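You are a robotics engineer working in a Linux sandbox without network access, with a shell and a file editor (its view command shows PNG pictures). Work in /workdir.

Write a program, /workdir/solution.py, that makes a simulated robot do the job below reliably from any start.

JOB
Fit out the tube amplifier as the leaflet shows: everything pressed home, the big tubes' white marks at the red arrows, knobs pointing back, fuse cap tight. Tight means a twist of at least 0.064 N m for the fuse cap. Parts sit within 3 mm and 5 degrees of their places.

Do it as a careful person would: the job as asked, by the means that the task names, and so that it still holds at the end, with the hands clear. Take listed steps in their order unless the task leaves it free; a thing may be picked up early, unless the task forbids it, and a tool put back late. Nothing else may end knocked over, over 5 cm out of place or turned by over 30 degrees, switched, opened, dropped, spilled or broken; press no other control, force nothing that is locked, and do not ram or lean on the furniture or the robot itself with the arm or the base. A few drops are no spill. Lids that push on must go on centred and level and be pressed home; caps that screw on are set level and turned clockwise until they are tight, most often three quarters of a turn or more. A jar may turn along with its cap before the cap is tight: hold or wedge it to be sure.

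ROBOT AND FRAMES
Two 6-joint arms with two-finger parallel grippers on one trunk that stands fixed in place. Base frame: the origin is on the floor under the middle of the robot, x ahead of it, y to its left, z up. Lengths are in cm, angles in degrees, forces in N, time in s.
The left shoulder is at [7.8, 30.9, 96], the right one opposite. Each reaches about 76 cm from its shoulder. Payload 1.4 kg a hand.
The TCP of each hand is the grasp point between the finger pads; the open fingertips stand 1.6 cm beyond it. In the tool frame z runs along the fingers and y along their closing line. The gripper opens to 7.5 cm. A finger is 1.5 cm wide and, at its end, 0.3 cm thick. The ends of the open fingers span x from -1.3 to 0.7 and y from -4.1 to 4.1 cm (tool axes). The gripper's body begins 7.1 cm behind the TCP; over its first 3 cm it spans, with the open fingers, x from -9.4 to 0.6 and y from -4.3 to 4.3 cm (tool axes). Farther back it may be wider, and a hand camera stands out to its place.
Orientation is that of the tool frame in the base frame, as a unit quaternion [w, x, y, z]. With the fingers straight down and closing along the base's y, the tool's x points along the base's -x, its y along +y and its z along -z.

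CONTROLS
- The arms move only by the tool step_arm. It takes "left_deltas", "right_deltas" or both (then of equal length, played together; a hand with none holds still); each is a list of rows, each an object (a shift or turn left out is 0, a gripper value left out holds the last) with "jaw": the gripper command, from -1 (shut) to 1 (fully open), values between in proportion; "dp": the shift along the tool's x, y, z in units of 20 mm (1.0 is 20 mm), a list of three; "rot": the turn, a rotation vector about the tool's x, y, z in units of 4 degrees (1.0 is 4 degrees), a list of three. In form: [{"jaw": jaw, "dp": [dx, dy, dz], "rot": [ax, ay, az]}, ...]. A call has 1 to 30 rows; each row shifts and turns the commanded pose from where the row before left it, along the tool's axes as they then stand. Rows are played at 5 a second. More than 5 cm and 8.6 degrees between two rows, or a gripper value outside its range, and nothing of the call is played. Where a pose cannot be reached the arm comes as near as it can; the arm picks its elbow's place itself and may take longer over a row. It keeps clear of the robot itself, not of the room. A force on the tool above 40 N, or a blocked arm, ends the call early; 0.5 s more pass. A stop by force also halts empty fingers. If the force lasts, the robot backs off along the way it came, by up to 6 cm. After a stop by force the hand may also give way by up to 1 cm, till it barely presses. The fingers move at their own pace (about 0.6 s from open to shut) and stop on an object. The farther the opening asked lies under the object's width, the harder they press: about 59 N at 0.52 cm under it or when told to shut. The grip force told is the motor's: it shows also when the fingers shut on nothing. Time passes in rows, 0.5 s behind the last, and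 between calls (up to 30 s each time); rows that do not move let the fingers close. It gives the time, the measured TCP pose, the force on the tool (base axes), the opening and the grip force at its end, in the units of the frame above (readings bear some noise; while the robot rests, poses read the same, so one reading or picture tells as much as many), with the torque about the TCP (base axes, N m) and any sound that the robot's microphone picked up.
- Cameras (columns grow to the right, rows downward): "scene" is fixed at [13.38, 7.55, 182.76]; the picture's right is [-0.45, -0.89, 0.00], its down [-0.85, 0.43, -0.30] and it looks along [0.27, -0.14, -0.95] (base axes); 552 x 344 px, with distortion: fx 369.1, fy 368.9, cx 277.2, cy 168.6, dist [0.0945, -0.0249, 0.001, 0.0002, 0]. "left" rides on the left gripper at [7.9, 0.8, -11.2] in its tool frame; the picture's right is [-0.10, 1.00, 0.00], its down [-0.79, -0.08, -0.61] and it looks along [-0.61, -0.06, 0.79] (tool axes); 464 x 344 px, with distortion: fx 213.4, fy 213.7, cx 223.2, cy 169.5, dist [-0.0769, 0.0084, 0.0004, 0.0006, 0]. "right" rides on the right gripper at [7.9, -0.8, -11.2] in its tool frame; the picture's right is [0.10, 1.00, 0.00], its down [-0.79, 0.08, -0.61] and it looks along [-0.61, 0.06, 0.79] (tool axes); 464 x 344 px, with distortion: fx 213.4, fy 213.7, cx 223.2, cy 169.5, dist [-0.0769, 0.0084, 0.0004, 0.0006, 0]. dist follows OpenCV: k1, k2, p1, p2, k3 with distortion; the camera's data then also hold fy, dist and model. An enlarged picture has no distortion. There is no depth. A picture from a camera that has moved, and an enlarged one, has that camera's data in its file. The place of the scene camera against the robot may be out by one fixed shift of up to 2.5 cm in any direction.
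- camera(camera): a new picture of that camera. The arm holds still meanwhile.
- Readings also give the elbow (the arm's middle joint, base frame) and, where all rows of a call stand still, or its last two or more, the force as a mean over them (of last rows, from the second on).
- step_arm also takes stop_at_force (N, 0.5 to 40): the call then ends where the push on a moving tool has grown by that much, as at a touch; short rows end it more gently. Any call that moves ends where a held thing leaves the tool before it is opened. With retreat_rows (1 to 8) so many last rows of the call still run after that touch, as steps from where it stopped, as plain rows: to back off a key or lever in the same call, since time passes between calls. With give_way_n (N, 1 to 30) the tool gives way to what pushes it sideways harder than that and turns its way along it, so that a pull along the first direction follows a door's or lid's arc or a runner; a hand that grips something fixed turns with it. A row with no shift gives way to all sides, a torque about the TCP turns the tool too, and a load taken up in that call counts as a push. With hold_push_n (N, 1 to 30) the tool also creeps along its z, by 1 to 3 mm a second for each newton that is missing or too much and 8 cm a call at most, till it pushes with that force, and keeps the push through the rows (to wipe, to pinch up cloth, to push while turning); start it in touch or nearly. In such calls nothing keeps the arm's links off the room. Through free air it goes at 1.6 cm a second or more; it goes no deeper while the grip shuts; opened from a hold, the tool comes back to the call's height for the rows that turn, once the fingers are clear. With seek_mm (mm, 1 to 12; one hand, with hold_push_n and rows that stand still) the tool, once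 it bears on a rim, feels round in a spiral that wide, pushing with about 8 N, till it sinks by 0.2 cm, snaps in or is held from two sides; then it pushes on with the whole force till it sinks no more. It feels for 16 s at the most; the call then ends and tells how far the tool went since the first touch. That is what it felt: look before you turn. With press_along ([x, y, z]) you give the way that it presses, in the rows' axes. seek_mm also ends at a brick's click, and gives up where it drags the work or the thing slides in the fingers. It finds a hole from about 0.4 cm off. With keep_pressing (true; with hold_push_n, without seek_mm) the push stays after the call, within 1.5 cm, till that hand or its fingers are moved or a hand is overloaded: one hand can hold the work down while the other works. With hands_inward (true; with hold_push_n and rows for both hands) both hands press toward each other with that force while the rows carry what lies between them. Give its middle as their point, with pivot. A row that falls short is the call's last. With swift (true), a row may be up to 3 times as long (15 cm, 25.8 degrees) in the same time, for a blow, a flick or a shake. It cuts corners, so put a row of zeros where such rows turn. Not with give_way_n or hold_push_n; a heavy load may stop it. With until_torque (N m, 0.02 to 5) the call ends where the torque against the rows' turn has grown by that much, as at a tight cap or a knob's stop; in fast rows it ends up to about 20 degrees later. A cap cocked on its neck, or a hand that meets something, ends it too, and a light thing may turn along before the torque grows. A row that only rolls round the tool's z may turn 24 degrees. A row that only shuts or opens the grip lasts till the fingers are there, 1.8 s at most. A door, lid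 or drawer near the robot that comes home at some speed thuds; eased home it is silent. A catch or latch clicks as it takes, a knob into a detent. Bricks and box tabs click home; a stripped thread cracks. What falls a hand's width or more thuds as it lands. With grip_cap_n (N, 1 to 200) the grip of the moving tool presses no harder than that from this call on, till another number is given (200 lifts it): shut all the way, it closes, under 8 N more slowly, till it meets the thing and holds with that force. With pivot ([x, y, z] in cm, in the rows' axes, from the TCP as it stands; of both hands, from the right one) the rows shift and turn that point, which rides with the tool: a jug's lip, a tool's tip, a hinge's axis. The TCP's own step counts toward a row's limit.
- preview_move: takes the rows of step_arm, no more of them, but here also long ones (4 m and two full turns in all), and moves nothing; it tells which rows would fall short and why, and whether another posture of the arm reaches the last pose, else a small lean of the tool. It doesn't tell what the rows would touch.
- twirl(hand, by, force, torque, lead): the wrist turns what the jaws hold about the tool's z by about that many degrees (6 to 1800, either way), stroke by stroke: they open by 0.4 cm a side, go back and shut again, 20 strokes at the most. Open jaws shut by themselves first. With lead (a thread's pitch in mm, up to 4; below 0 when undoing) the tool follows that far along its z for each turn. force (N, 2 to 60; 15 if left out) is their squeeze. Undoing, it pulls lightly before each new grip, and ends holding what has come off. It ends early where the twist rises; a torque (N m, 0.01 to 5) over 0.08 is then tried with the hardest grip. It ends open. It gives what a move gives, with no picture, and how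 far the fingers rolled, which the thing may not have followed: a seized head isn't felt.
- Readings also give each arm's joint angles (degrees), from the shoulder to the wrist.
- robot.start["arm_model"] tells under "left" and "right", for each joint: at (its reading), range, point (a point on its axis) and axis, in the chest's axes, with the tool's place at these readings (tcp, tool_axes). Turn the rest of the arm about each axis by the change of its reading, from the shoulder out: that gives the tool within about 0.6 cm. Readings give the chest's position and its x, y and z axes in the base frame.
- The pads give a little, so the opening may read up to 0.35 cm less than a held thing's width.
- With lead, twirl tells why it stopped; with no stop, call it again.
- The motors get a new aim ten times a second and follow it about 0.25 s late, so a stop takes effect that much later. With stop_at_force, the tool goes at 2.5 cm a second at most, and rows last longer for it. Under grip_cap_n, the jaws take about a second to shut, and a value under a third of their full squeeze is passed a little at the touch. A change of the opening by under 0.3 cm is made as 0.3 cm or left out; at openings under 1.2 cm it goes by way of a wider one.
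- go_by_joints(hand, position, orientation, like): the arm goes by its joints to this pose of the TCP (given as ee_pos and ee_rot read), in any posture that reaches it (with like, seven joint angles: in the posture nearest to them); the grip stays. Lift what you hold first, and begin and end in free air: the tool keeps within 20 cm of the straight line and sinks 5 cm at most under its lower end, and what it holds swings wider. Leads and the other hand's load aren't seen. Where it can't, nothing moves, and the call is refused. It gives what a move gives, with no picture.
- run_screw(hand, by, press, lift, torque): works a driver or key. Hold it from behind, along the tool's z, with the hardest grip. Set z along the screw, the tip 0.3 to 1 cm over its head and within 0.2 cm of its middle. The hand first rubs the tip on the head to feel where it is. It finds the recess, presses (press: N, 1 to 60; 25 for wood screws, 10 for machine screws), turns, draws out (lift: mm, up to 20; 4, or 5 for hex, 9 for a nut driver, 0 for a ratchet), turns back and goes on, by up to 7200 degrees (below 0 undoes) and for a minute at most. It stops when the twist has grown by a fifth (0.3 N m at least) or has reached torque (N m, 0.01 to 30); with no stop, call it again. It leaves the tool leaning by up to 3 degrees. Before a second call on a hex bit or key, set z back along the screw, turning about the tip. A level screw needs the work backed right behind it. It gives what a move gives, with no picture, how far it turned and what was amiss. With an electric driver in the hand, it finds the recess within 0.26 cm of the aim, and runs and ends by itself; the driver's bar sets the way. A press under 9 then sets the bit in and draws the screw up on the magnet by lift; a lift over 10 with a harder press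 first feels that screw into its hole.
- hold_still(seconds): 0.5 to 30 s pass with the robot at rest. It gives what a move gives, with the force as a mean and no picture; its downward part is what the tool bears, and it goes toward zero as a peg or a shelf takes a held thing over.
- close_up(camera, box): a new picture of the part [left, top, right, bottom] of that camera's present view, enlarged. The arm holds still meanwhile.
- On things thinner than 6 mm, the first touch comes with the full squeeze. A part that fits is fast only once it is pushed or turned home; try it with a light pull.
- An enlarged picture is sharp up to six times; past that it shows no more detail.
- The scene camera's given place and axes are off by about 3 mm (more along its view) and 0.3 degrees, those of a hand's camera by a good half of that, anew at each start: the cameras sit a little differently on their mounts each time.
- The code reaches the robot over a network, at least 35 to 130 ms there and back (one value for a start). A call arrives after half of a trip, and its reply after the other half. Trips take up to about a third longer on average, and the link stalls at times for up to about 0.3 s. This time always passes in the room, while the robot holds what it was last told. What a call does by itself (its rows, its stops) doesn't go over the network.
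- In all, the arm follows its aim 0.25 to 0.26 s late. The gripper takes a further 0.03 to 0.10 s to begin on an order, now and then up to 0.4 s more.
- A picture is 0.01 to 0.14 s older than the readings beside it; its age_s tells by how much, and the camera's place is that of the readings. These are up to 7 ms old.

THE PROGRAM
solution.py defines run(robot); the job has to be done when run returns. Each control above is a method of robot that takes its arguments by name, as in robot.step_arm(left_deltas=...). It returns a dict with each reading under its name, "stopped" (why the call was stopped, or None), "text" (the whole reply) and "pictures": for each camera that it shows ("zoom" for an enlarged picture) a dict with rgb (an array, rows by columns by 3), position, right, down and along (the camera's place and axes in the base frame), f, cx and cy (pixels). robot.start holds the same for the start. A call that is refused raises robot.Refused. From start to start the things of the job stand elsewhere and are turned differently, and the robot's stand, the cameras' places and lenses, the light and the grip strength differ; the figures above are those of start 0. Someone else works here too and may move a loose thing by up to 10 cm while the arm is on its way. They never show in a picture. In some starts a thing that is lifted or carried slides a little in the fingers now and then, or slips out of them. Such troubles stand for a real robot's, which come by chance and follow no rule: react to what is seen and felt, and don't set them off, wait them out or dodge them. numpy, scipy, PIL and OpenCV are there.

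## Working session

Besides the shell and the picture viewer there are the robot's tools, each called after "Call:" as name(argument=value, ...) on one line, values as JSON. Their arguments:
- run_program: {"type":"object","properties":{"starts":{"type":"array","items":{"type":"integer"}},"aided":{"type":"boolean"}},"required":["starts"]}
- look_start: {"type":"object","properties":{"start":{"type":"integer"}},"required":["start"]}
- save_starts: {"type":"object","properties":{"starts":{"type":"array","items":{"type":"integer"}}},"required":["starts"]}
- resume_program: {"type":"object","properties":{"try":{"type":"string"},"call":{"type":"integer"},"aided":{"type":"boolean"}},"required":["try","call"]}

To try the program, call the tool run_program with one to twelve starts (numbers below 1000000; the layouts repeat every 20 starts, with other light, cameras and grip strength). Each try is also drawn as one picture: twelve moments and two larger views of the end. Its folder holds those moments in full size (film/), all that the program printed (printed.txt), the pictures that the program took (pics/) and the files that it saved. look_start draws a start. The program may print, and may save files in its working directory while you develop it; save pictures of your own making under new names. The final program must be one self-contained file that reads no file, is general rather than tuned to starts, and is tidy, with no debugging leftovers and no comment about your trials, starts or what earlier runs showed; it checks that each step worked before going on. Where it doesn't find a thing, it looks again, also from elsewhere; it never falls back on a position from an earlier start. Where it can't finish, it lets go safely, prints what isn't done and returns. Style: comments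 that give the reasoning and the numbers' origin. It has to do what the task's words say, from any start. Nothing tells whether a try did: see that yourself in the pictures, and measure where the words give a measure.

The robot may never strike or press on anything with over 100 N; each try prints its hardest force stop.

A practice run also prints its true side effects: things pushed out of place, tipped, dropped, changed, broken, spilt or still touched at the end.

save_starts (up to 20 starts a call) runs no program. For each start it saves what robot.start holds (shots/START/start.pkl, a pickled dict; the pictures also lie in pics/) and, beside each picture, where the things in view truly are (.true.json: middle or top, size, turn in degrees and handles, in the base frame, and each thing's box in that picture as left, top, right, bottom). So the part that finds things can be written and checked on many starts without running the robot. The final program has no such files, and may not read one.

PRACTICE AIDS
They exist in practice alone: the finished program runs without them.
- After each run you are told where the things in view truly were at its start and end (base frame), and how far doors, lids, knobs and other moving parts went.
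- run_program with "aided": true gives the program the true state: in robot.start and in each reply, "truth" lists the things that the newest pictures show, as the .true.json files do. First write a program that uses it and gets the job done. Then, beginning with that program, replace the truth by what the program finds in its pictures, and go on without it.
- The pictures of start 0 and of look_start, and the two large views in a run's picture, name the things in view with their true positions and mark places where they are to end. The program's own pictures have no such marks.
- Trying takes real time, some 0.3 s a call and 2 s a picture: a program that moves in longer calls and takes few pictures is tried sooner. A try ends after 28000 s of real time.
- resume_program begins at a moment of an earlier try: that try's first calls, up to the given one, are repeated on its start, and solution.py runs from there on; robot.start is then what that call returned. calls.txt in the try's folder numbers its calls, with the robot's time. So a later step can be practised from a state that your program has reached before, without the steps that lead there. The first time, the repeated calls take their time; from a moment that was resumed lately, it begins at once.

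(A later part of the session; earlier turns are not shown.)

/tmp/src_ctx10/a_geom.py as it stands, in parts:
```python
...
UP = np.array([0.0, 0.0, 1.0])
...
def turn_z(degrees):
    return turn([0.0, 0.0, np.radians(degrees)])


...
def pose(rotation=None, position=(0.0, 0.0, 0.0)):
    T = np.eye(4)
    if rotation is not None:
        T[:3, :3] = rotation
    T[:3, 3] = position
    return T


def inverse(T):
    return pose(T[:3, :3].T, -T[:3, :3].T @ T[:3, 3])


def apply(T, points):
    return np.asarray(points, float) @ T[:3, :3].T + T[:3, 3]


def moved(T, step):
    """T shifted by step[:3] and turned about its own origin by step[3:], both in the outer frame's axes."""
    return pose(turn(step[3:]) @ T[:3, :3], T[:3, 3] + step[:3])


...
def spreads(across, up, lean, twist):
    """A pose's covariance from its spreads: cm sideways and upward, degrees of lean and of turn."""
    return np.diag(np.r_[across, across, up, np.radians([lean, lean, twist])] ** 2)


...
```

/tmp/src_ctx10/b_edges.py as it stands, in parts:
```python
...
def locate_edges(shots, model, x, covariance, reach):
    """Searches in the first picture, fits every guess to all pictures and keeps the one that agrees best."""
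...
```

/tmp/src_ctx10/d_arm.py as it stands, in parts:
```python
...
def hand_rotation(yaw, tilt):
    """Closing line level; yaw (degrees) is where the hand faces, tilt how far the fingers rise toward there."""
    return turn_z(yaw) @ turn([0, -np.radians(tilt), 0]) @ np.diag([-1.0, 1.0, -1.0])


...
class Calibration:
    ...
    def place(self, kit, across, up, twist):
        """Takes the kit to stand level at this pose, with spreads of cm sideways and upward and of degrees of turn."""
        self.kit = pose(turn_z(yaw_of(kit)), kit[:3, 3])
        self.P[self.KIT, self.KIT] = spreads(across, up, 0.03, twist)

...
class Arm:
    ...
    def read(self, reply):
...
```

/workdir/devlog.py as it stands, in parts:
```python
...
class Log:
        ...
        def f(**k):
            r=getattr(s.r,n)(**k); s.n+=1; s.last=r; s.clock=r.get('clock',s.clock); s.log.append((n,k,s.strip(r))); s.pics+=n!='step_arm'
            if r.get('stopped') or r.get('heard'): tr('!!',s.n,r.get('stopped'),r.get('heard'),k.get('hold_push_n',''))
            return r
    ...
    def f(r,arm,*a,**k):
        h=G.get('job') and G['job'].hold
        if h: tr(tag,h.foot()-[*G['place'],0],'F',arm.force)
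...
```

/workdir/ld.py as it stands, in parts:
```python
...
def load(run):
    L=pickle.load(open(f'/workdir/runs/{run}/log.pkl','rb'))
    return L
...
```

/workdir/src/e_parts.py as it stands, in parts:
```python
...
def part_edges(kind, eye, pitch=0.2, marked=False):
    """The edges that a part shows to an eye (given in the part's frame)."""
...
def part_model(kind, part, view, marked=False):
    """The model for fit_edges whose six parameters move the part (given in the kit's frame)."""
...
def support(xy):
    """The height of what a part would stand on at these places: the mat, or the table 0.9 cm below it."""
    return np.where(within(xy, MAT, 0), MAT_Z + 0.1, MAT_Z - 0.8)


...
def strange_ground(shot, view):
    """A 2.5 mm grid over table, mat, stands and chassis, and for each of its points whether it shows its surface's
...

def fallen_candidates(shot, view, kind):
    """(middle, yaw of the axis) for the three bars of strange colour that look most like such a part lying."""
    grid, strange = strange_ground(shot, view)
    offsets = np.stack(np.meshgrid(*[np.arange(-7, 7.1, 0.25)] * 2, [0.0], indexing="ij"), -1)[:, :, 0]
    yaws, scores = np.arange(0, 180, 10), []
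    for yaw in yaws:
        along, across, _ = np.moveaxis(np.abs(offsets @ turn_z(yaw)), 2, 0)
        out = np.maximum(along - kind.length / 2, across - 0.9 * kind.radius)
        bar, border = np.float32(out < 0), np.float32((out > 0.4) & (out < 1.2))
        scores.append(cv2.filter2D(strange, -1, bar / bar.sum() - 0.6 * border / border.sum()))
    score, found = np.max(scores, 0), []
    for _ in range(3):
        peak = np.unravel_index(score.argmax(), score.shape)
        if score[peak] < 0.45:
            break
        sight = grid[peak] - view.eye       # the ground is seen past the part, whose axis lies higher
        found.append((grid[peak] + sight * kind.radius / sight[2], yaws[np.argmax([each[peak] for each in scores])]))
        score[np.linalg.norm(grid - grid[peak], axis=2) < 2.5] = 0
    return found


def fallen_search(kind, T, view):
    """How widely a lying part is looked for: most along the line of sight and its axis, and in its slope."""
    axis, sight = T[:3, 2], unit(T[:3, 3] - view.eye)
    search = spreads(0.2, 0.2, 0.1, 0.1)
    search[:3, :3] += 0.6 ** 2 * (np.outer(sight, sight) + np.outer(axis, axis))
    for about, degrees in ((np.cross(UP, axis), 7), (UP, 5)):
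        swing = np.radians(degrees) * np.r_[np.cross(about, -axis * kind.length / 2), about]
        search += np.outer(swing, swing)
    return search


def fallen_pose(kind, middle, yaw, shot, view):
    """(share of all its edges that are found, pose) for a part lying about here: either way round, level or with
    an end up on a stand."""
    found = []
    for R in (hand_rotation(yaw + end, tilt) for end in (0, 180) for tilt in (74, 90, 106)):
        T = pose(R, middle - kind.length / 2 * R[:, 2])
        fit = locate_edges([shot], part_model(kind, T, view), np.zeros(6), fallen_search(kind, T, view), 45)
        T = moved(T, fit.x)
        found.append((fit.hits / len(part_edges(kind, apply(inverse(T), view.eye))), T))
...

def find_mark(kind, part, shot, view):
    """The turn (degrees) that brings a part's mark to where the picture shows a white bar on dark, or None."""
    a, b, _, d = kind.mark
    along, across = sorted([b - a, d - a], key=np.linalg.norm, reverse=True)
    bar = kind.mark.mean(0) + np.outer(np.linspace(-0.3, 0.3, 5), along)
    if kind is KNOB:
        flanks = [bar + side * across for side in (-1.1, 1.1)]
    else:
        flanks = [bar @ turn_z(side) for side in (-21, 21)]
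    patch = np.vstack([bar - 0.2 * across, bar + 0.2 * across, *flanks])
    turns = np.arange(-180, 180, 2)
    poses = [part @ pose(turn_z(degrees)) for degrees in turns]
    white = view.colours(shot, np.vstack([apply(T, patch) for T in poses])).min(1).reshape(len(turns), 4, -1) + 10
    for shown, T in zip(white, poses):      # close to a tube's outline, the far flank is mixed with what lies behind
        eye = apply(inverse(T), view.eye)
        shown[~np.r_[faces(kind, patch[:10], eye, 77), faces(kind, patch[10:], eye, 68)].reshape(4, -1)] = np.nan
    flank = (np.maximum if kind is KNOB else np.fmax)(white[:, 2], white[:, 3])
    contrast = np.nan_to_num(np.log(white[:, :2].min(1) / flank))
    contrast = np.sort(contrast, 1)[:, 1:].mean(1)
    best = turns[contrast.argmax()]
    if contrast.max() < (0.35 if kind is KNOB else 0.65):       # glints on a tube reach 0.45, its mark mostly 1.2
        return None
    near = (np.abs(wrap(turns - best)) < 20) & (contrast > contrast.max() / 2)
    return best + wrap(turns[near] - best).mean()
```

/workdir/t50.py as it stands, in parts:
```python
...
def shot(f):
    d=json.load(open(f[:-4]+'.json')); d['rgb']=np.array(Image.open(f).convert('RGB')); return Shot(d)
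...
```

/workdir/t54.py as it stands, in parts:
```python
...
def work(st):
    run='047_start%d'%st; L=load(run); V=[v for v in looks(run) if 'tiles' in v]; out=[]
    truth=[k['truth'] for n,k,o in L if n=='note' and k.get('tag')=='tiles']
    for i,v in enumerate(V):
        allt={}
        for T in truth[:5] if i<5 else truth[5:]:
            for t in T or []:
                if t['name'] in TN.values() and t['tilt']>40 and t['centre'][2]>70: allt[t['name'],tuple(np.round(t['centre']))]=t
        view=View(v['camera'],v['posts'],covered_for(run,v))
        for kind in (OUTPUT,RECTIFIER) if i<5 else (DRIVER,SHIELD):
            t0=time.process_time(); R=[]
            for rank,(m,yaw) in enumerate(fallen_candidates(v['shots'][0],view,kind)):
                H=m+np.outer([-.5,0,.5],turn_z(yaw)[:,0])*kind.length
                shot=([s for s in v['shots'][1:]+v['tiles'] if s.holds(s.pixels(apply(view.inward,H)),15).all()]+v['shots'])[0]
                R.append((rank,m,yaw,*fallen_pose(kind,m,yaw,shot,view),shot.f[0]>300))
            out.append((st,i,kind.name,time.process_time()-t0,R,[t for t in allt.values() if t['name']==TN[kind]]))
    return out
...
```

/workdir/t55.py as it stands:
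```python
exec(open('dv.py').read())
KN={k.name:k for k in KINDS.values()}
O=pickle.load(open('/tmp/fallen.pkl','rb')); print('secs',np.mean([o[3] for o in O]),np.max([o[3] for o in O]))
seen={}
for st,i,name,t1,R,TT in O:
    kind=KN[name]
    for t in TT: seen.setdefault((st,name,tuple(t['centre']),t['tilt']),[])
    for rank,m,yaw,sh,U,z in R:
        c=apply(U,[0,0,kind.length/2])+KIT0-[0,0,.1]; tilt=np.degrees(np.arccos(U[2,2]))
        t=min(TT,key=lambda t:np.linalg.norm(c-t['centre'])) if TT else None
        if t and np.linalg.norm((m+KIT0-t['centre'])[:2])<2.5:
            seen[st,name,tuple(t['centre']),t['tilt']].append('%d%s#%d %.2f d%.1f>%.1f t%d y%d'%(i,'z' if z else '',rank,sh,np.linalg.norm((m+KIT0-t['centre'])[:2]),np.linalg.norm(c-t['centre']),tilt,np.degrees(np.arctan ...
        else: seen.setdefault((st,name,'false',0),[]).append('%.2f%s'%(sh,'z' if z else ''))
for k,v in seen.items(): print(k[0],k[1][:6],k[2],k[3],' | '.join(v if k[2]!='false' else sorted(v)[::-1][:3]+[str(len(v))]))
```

```bash
cd /workdir; python3 - <<'E'
exec(open('dv.py').read())
for st in (64,65):
    L=load('047_start%d'%st)
    T=[k['truth'] for n,k,o in L if n=='note' and k.get('tag')=='tiles']
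    for t in T[5]+T[0]:
        if t.get('tilt',0)>30: print(t)
E
python3 t55.py; cat x13.py | head -40
```

```text
{'name': 'rectifier tube', 'centre': [52.5, 38.0, 76.1], 'size': [3.3, 3.3, 8.0], 'yaw': -124.0, 'tilt': 92, 'foot_top_z': [73.7, 78.5]}
{'name': 'output tube', 'centre': [10.0, 27.8, 2.1], 'size': [3.3, 3.3, 10.2], 'yaw': 140.0, 'tilt': 91, 'foot_top_z': [-0.3, 4.5]}
{'name': 'driver tube', 'centre': [56.1, -20.6, 77.1], 'size': [2.0, 2.0, 5.4], 'yaw': -161.0, 'tilt': 110, 'foot_top_z': [75.2, 79.0]}
{'name': 'driver tube', 'centre': [55.1, -27.1, 76.4], 'size': [2.0, 2.0, 5.4], 'yaw': 32.0, 'tilt': 90, 'foot_top_z': [75.4, 77.5]}
{'name': 'tube shield', 'centre': [47.9, -28.1, 76.7], 'size': [2.6, 2.5, 6.0], 'yaw': -67.0, 'tilt': 90, 'foot_top_z': [75.1, 78.3]}
{'name': 'rectifier tube', 'centre': [52.5, 38.0, 76.1], 'size': [3.3, 3.3, 8.0], 'yaw': -124.0, 'tilt': 92, 'foot_top_z': [73.7, 78.5]}
{'name': 'output tube', 'centre': [10.0, 27.8, 2.1], 'size': [3.3, 3.3, 10.2], 'yaw': 140.0, 'tilt': 91, 'foot_top_z': [-0.3, 4.5]}
{'name': 'rectifier tube', 'centre': [48.2, 56.6, 76.1], 'size': [3.3, 3.3, 8.0], 'yaw': 111.0, 'tilt': 92, 'foot_top_z': [73.8, 78.5]}
{'name': 'output tube', 'centre': [37.8, 31.4, 76.5], 'size': [3.3, 3.3, 10.2], 'yaw': -108.0, 'tilt': 98, 'foot_top_z': [73.6, 79.4]}
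{'name': 'driver tube', 'centre': [55.4, -21.8, 76.4], 'size': [2.0, 2.0, 5.4], 'yaw': -135.0, 'tilt': 90, 'foot_top_z': [75.0, 77.8]}
{'name': 'driver tube', 'centre': [58.4, -40.6, 75.5], 'size': [2.0, 2.0, 5.4], 'yaw': 31.0, 'tilt': 90, 'foot_top_z': [74.3, 76.8]}
{'name': 'tube shield', 'centre': [47.7, -26.6, 76.7], 'size': [2.6, 2.5, 6.0], 'yaw': -90.0, 'tilt': 90, 'foot_top_z': [75.4, 77.9]}
{'name': 'tube shield', 'centre': [59.9, -55.5, 1.8], 'size': [2.6, 2.5, 6.0], 'yaw': -149.0, 'tilt': 90, 'foot_top_z': [0.3, 3.2]}
{'name': 'rectifier tube', 'centre': [48.2, 56.6, 76.1], 'size': [3.3, 3.3, 8.0], 'yaw': 111.0, 'tilt': 92, 'foot_top_z': [73.8, 78.5]}
{'name': 'output tube', 'centre': [37.8, 31.4, 76.5], 'size': [3.3, 3.3, 10.2], 'yaw': -108.0, 'tilt': 98, 'foot_top_z': [73.6, 79.4]}
secs 1.4784335571375 1.801005534
64 output false 0 0.66 | 0.61 | 0.60 | 15
64 rectif (52.5, 38.0, 76.1) 92 1z#1 0.51 d1.6>2.0 t112 y-7 | 3#0 0.72 d1.8>0.4 t90 y146 | 3z#1 0.75 d0.9>0.6 t94 y144
64 rectif false 0 0.66 | 0.66 | 0.50z | 12
64 driver (56.1, -20.6, 77.1) 110 5z#1 0.60 d1.7>0.4 t99 y11 | 8z#2 0.83 d0.7>0.2 t114 y-148
64 driver (55.1, -27.1, 76.4) 90 5z#0 0.77 d0.1>0.5 t83 y124 | 6z#0 0.83 d0.3>1.4 t92 y-57 | 7z#0 0.68 d0.3>0.4 t79 y-49 | 8z#0 0.90 d0.4>1.0 t99 y-49 | 9z#0 0.81 d0.3>0.9 t89 y-60
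64 driver false 0 0.76z | 0.74z | 0.69z | 8
64 shield (47.9, -28.1, 76.7) 90 5z#0 0.90 d0.4>0.1 t90 y-157 | 6z#0 0.88 d0.5>0.1 t89 y22 | 8z#0 1.04 d0.5>0.6 t98 y-159 | 9z#0 0.86 d0.6>2.3 t117 y13
64 shield false 0 0.83z | 0.82z | 0.80z | 11
65 output (37.8, 31.4, 76.5) 98 2z#0 0.81 d0.4>0.7 t95 y168 | 3z#0 0.79 d0.6>0.5 t94 y165 | 4z#2 0.86 d0.2>0.3 t98 y166
65 output false 0 0.66z | 0.61z | 0.59 | 12
65 rectif (48.2, 56.6, 76.1) 92 1#1 0.43 d1.4>1.1 t75 y91 | 4z#2 0.86 d0.3>0.4 t94 y-158
65 rectif false 0 0.69z | 0.66z | 0.61z | 13
65 driver (55.4, -21.8, 76.4) 90 8z#2 0.81 d0.4>0.3 t87 y133
65 driver (58.4, -40.6, 75.5) 90 5z#1 0.74 d0.2>0.4 t89 y120 | 7#2 0.65 d0.2>0.3 t92 y123 | 8z#0 0.82 d0.3>0.5 t89 y120
65 driver false 0 0.72z | 0.63z | 0.62z | 11
65 shield (47.7, -26.6, 76.7) 90 5z#0 0.85 d0.6>2.4 t107 y-177 | 6z#0 0.96 d0.6>2.7 t108 y-179 | 7z#0 0.95 d0.5>0.3 t94 y-177 | 8z#0 0.84 d0.4>0.3 t90 y-179 | 9z#0 0.92 d1.0>0.7 t87 y0
65 shield false 0 0.90z | 0.81z | 0.78z | 10
66 output (47.9, 27.6, 78.5) 93 
66 output false 0 0.73 | 0.64 | 0.62z | 15
66 rectif false 0 0.73 | 0.62 | 0.62 | 15
66 driver (56.2, -21.0, 77.1) 111 8z#2 0.69 d0.7>1.6 t68 y-119
66 driver (55.6, -32.8, 76.9) 106 
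66 driver false 0 0.72z | 0.65z | 0.63z | 14
66 shield (47.5, -27.2, 76.7) 90 5z#0 0.73 d0.8>0.2 t87 y6 | 6z#0 0.75 d0.8>3.6 t108 y5 | 7z#1 0.79 d0.6>0.2 t92 y-172 | 8z#0 0.92 d0.5>0.1 t92 y-174 | 9z#0 0.81 d1.2>1.9 t96 y-173
66 shield (50.4, -35.7, 76.4) 103 8z#2 0.86 d0.6>0.2 t73 y61
66 shield false 0 0.91z | 0.77z | 0.76z | 9
67 output (39.0, 30.0, 77.0) 104 2z#0 0.76 d0.6>0.2 t103 y-179 | 3z#0 0.71 d0.5>0.8 t100 y179 | 3z#2 0.45 d2.2>2.3 t64 y19
67 output false 0 0.59z | 0.59 | 0.57z | 12
67 rectif (48.9, 28.3, 78.6) 92 3z#2 0.51 d0.5>0.9 t79 y46
67 rectif false 0 0.68z | 0.65z | 0.65z | 14
67 driver (56.1, -21.4, 77.1) 110 
67 driver (55.5, -30.8, 76.8) 102 8z#1 0.82 d0.2>1.3 t107 y165 | 9z#2 0.79 d0.2>1.0 t89 y166
67 driver false 0 0.68z | 0.64z | 0.61z | 13
67 shield (48.4, -23.1, 76.7) 90 5z#0 0.86 d0.4>0.0 t91 y-150 | 6z#0 0.85 d0.7>0.1 t88 y29 | 7z#0 0.94 d0.2>0.5 t88 y30 | 8z#1 0.89 d0.5>0.1 t87 y28 | 9z#0 0.79 d0.6>0.2 t88 y29
67 shield (47.4, -32.7, 76.7) 90 6z#1 0.88 d0.4>1.0 t83 y8 | 8z#0 0.99 d0.1>0.3 t91 y-172
67 shield false 0 0.79z | 0.77z | 0.73z | 8
# tubes, fuse, then the cap with an injected bias, several goes; once a forced swing; then screwed on
_ho=Job.hook_on
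def _tc(place):
    L=[t for t in G['robot'].last.get('truth') or [] if t['name']=='fuse cap']
    return L and (np.array(L[0]['centre'])-KIT0-[*place,0],L[0]['tilt'])
def _hook(self,place,rim):
    hold=self.hold; arm=hold.arm
    if not G.get('swung'):      # lean it against the chassis top so that it swings, as after a jam
        G['swung']=1; spot=(-7.5,8.6); self.go(arm,hold.tool(spot,3.5)); self.watch()
        across=np.cross(UP,turn_z(arm.facing())[:,0])
        arm.send(arm.line(hold.tool(spot,-0.1,np.radians(24)*across),0.3))
        arm.aim(arm.q+arm.strain(-10*UP,hold.inside[:3,3])); arm.relax(); arm.rise(3); tr('SWUNG',_tc(place)); G['blind']=hold; self.watch()
        hold.returning=True; raise Trouble('forced')
    while True:
        B=G.setdefault('biases',[0]); bias=B.pop(0) if B else 0
        self.go(arm, hold.tool(place, 4.9)); away=turn_z(arm.facing())[:2,0]; G['nw']=0
        _ho(self,np.array(place)+bias*away,rim)
        tr('RES',bias,'tries',G['nw']-2,hold.foot()-[*place,0],_tc(place))
        if not B: return
        arm.send(arm.line(lifted(arm.tool(), 1.0), 0.3))
        if hold.foot()[2] < rim + 0.1 and arm.force[2] < -4: arm.relax(); tr('thread'); return
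        arm.glide(hold.tool(place,4.0),0.5)
Job.hook_on=_hook
hook(Job,'watch',before=lambda j:G.update(nw=G.get('nw',0)+1))
_ms=measure
def measure(kind,*a):
    if kind is CAP and G.get('blind') is not None and G['job'].hold is G['blind']: G['meas']=None; return None
    return _ms(kind,*a)
_fit=Job.fit
def _f(j,kind,place):
    if kind in (FUSE,CAP,OUTPUT,RECTIFIER): return _fit(j,kind,place)
Job.fit=_f
_run=run
def run(robot): dev(robot,_run)
```

```bash
cd /workdir
python3 - <<'E'
import re
s=open('src/e_parts.py').read()
a=s.index('def fallen_candidates'); b=s.index('def find_mark')
new='''def fallen_candidates(shot, view, kind):
    """(score, place, yaw of the axis) for the three bars of strange colour that look most like such a part lying."""
    grid, strange = strange_ground(shot, view)
    offsets = np.stack(np.meshgrid(*[np.arange(-7, 7.1, 0.25)] * 2, [0.0], indexing="ij"), -1)[:, :, 0]
    yaws, scores = np.arange(0, 180, 10), []
    for yaw in yaws:
        along, across, _ = np.moveaxis(np.abs(offsets @ turn_z(yaw)), 2, 0)
        out = np.maximum(along - kind.length / 2, across - 0.9 * kind.radius)
        bar, border = np.float32(out < 0), np.float32((out > 0.4) & (out < 1.2))
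        scores.append(cv2.filter2D(strange, -1, bar / bar.sum() - 0.6 * border / border.sum()))
    score, found = np.max(scores, 0), []
    for _ in range(3):
        peak = np.unravel_index(score.argmax(), score.shape)
        if score[peak] > 0.45:
            found.append((score[peak], grid[peak], yaws[np.argmax([each[peak] for each in scores])]))
        score[np.linalg.norm(grid - grid[peak], axis=2) < 2.5] = 0
    return found


def fallen_guesses(kind, place, yaw, view):
    """How a part may lie that is seen before this place on the ground: either way round, level or with its foot
    up on a stand."""
    sight, guesses = place - view.eye, []
    for slope in (0, 10, 20):
        height = max(place[2], support(place) + kind.length / 2 * np.sin(np.radians(slope))) + kind.radius
        middle = view.eye + sight * (height - view.eye[2]) / sight[2]
        turns = [hand_rotation(yaw + end, 90 - slope) for end in (0, 180)]
        guesses += [pose(R, middle - kind.length / 2 * R[:, 2]) for R in turns]
    return guesses


def fallen_pose(kind, guesses, shot, view):
    """(the share of all its edges that are found, pose) for the lying part that fits a picture best."""
    found = []
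    for T in guesses:
        axis, search = T[:3, 2], spreads(0.25, 0.15, 0.1, 0.1)
        search[:3, :3] += 0.5 ** 2 * np.outer(axis, axis)
        for about, degrees in ((np.cross(UP, axis), 3), (UP, 5)):
            swing = np.radians(degrees) * np.r_[np.cross(about, -axis * kind.length / 2), about]
            search += np.outer(swing, swing)
        fit = locate_edges([shot], part_model(kind, T, view), np.zeros(6), search, 45)
        T = moved(T, fit.x)
        found.append((fit.hits / len(part_edges(kind, apply(inverse(T), view.eye))), T))
    return max(found, key=lambda entry: entry[0])


'''
open('src/e_parts.py','w').write(s[:a]+new+s[b:])
s=open('t54.py').read()
s=s.replace("for rank,(m,yaw) in enumerate(fallen_candidates(v['shots'][0],view,kind)):","for rank,(sc,pl,yaw) in enumerate(fallen_candidates(v['shots'][0],view,kind)):\n                GG=fallen_guesses(kind,pl,yaw,view); m=apply(GG[0],[0,0,kind.length/2])")
s=s.replace("*fallen_pose(kind,m,yaw,shot,view),shot.f[0]>300","*fallen_pose(kind,GG,shot,view),'%s/%.1f'%('z'*int(shot.f[0]>300),sc)")
open('t54.py','w').write(s)
s=open('t55.py').read()
s=s.replace("'z' if z else ''","z")
open('t55.py','w').write(s)
E
OMP_NUM_THREADS=1 python3 t54.py && python3 t55.py
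```

```text
secs 1.5507800092624997 1.936489929
64 output false 0 0.65/1.0 | 0.59/1.0 | 0.49/0.8 | 15
64 rectif (52.5, 38.0, 76.1) 92 1z/1.0#1 0.51 d1.6>2.2 t120 y4 | 3/1.0#0 0.57 d1.8>0.4 t86 y152 | 3z/0.9#1 0.78 d0.9>0.2 t91 y144
64 rectif false 0 0.60/0.9 | 0.52/0.8 | 0.50z/1.1 | 12
64 driver (56.1, -20.6, 77.1) 110 5z/1.1#1 0.63 d1.7>0.1 t96 y-174 | 8z/1.2#2 0.76 d0.7>0.8 t77 y27
64 driver (55.1, -27.1, 76.4) 90 5z/1.2#0 0.82 d0.1>1.0 t95 y-56 | 6z/1.3#0 0.85 d0.3>0.6 t91 y-57 | 7z/1.2#0 0.71 d0.3>1.1 t98 y-59 | 8z/1.3#0 0.79 d0.4>0.7 t96 y-52 | 9z/1.2#0 0.79 d0.3>0.5 t91 y-59
64 driver false 0 0.74z/1.1 | 0.67z/1.1 | 0.61z/1.2 | 8
64 shield (47.9, -28.1, 76.7) 90 5z/1.2#0 0.89 d0.4>0.6 t92 y21 | 6z/1.2#0 0.91 d0.5>0.1 t91 y-157 | 8z/1.3#0 0.92 d0.5>0.5 t92 y23 | 9z/1.2#0 0.85 d0.6>0.1 t89 y22
64 shield false 0 0.79z/1.1 | 0.76z/1.1 | 0.75z/1.0 | 11
65 output (37.8, 31.4, 76.5) 98 2z/1.1#0 0.82 d0.4>0.7 t95 y168 | 3z/1.0#0 0.78 d0.6>0.5 t94 y165 | 4z/1.1#2 0.86 d0.2>0.2 t96 y166
65 output false 0 0.60/1.0 | 0.53z/1.1 | 0.52z/1.1 | 12
65 rectif (48.2, 56.6, 76.1) 92 1/0.9#1 0.38 d1.4>1.9 t103 y-86 | 4z/1.1#2 0.82 d0.3>0.2 t94 y-158
65 rectif false 0 0.70z/1.0 | 0.68z/1.0 | 0.62z/0.9 | 13
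65 driver (55.4, -21.8, 76.4) 90 8z/1.1#2 0.82 d0.4>0.3 t88 y133
65 driver (58.4, -40.6, 75.5) 90 5z/1.3#1 0.75 d0.2>0.1 t89 y120 | 7/0.9#2 0.67 d0.2>0.3 t91 y123 | 8z/1.4#0 0.83 d0.3>0.1 t90 y119
65 driver false 0 0.68z/1.2 | 0.62z/1.3 | 0.61z/1.3 | 11
65 shield (47.7, -26.6, 76.7) 90 5z/1.4#0 0.79 d0.6>0.1 t88 y0 | 6z/1.4#0 0.79 d0.6>0.0 t90 y-179 | 7z/1.0#0 0.95 d0.5>0.2 t94 y-177 | 8z/1.4#0 0.86 d0.4>0.2 t90 y-179 | 9z/1.4#0 0.93 d1.0>0.1 t91 y-179
65 shield false 0 0.86z/1.1 | 0.78z/1.2 | 0.78z/1.1 | 10
66 output (47.9, 27.6, 78.5) 93 
66 output false 0 0.71/0.7 | 0.60/0.8 | 0.57/0.7 | 15
66 rectif false 0 0.65/0.7 | 0.54z/0.8 | 0.54/0.9 | 15
66 driver (56.2, -21.0, 77.1) 111 8z/1.0#2 0.63 d0.7>1.5 t77 y-124
66 driver (55.6, -32.8, 76.9) 106 
66 driver false 0 0.72z/1.4 | 0.67z/1.5 | 0.62z/1.5 | 14
66 shield (47.5, -27.2, 76.7) 90 5z/1.4#0 0.73 d0.8>0.1 t88 y6 | 6z/1.4#0 0.78 d0.8>0.3 t87 y5 | 7z/0.9#1 0.79 d0.6>0.2 t91 y-172 | 8z/1.2#0 0.74 d0.5>0.8 t95 y-174 | 9z/1.4#0 0.78 d1.2>0.1 t91 y-174
66 shield (50.4, -35.7, 76.4) 103 8z/0.9#2 0.88 d0.6>0.3 t99 y-118
66 shield false 0 0.75z/1.2 | 0.74z/1.3 | 0.74z/1.2 | 9
67 output (39.0, 30.0, 77.0) 104 2z/1.0#0 0.76 d0.6>0.2 t103 y-179 | 3z/1.2#0 0.72 d0.5>0.9 t99 y179 | 3z/0.8#2 0.48 d2.2>2.8 t94 y-167
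67 output false 0 0.54z/1.2 | 0.52z/1.1 | 0.52/1.0 | 12
67 rectif (48.9, 28.3, 78.6) 92 3z/0.9#2 0.51 d0.5>1.1 t109 y-98
67 rectif false 0 0.67z/1.0 | 0.67z/0.8 | 0.66z/1.0 | 14
67 driver (56.1, -21.4, 77.1) 110 
67 driver (55.5, -30.8, 76.8) 102 8z/1.1#1 0.78 d0.2>0.7 t101 y-7 | 9z/1.2#2 0.76 d0.2>0.4 t97 y165
67 driver false 0 0.64z/1.2 | 0.58z/1.2 | 0.57z/1.3 | 13
67 shield (48.4, -23.1, 76.7) 90 5z/1.4#0 0.86 d0.4>0.1 t88 y29 | 6z/1.4#0 0.85 d0.7>0.1 t88 y29 | 7z/1.3#0 0.97 d0.2>0.3 t89 y29 | 8z/1.2#1 0.88 d0.5>0.1 t87 y29 | 9z/1.4#0 0.78 d0.6>0.1 t91 y-150
67 shield (47.4, -32.7, 76.7) 90 6z/1.2#1 0.73 d0.4>0.7 t105 y-169 | 8z/1.3#0 0.99 d0.1>0.2 t91 y-172
67 shield false 0 0.77z/1.1 | 0.74z/1.1 | 0.74z/1.1 | 8
```

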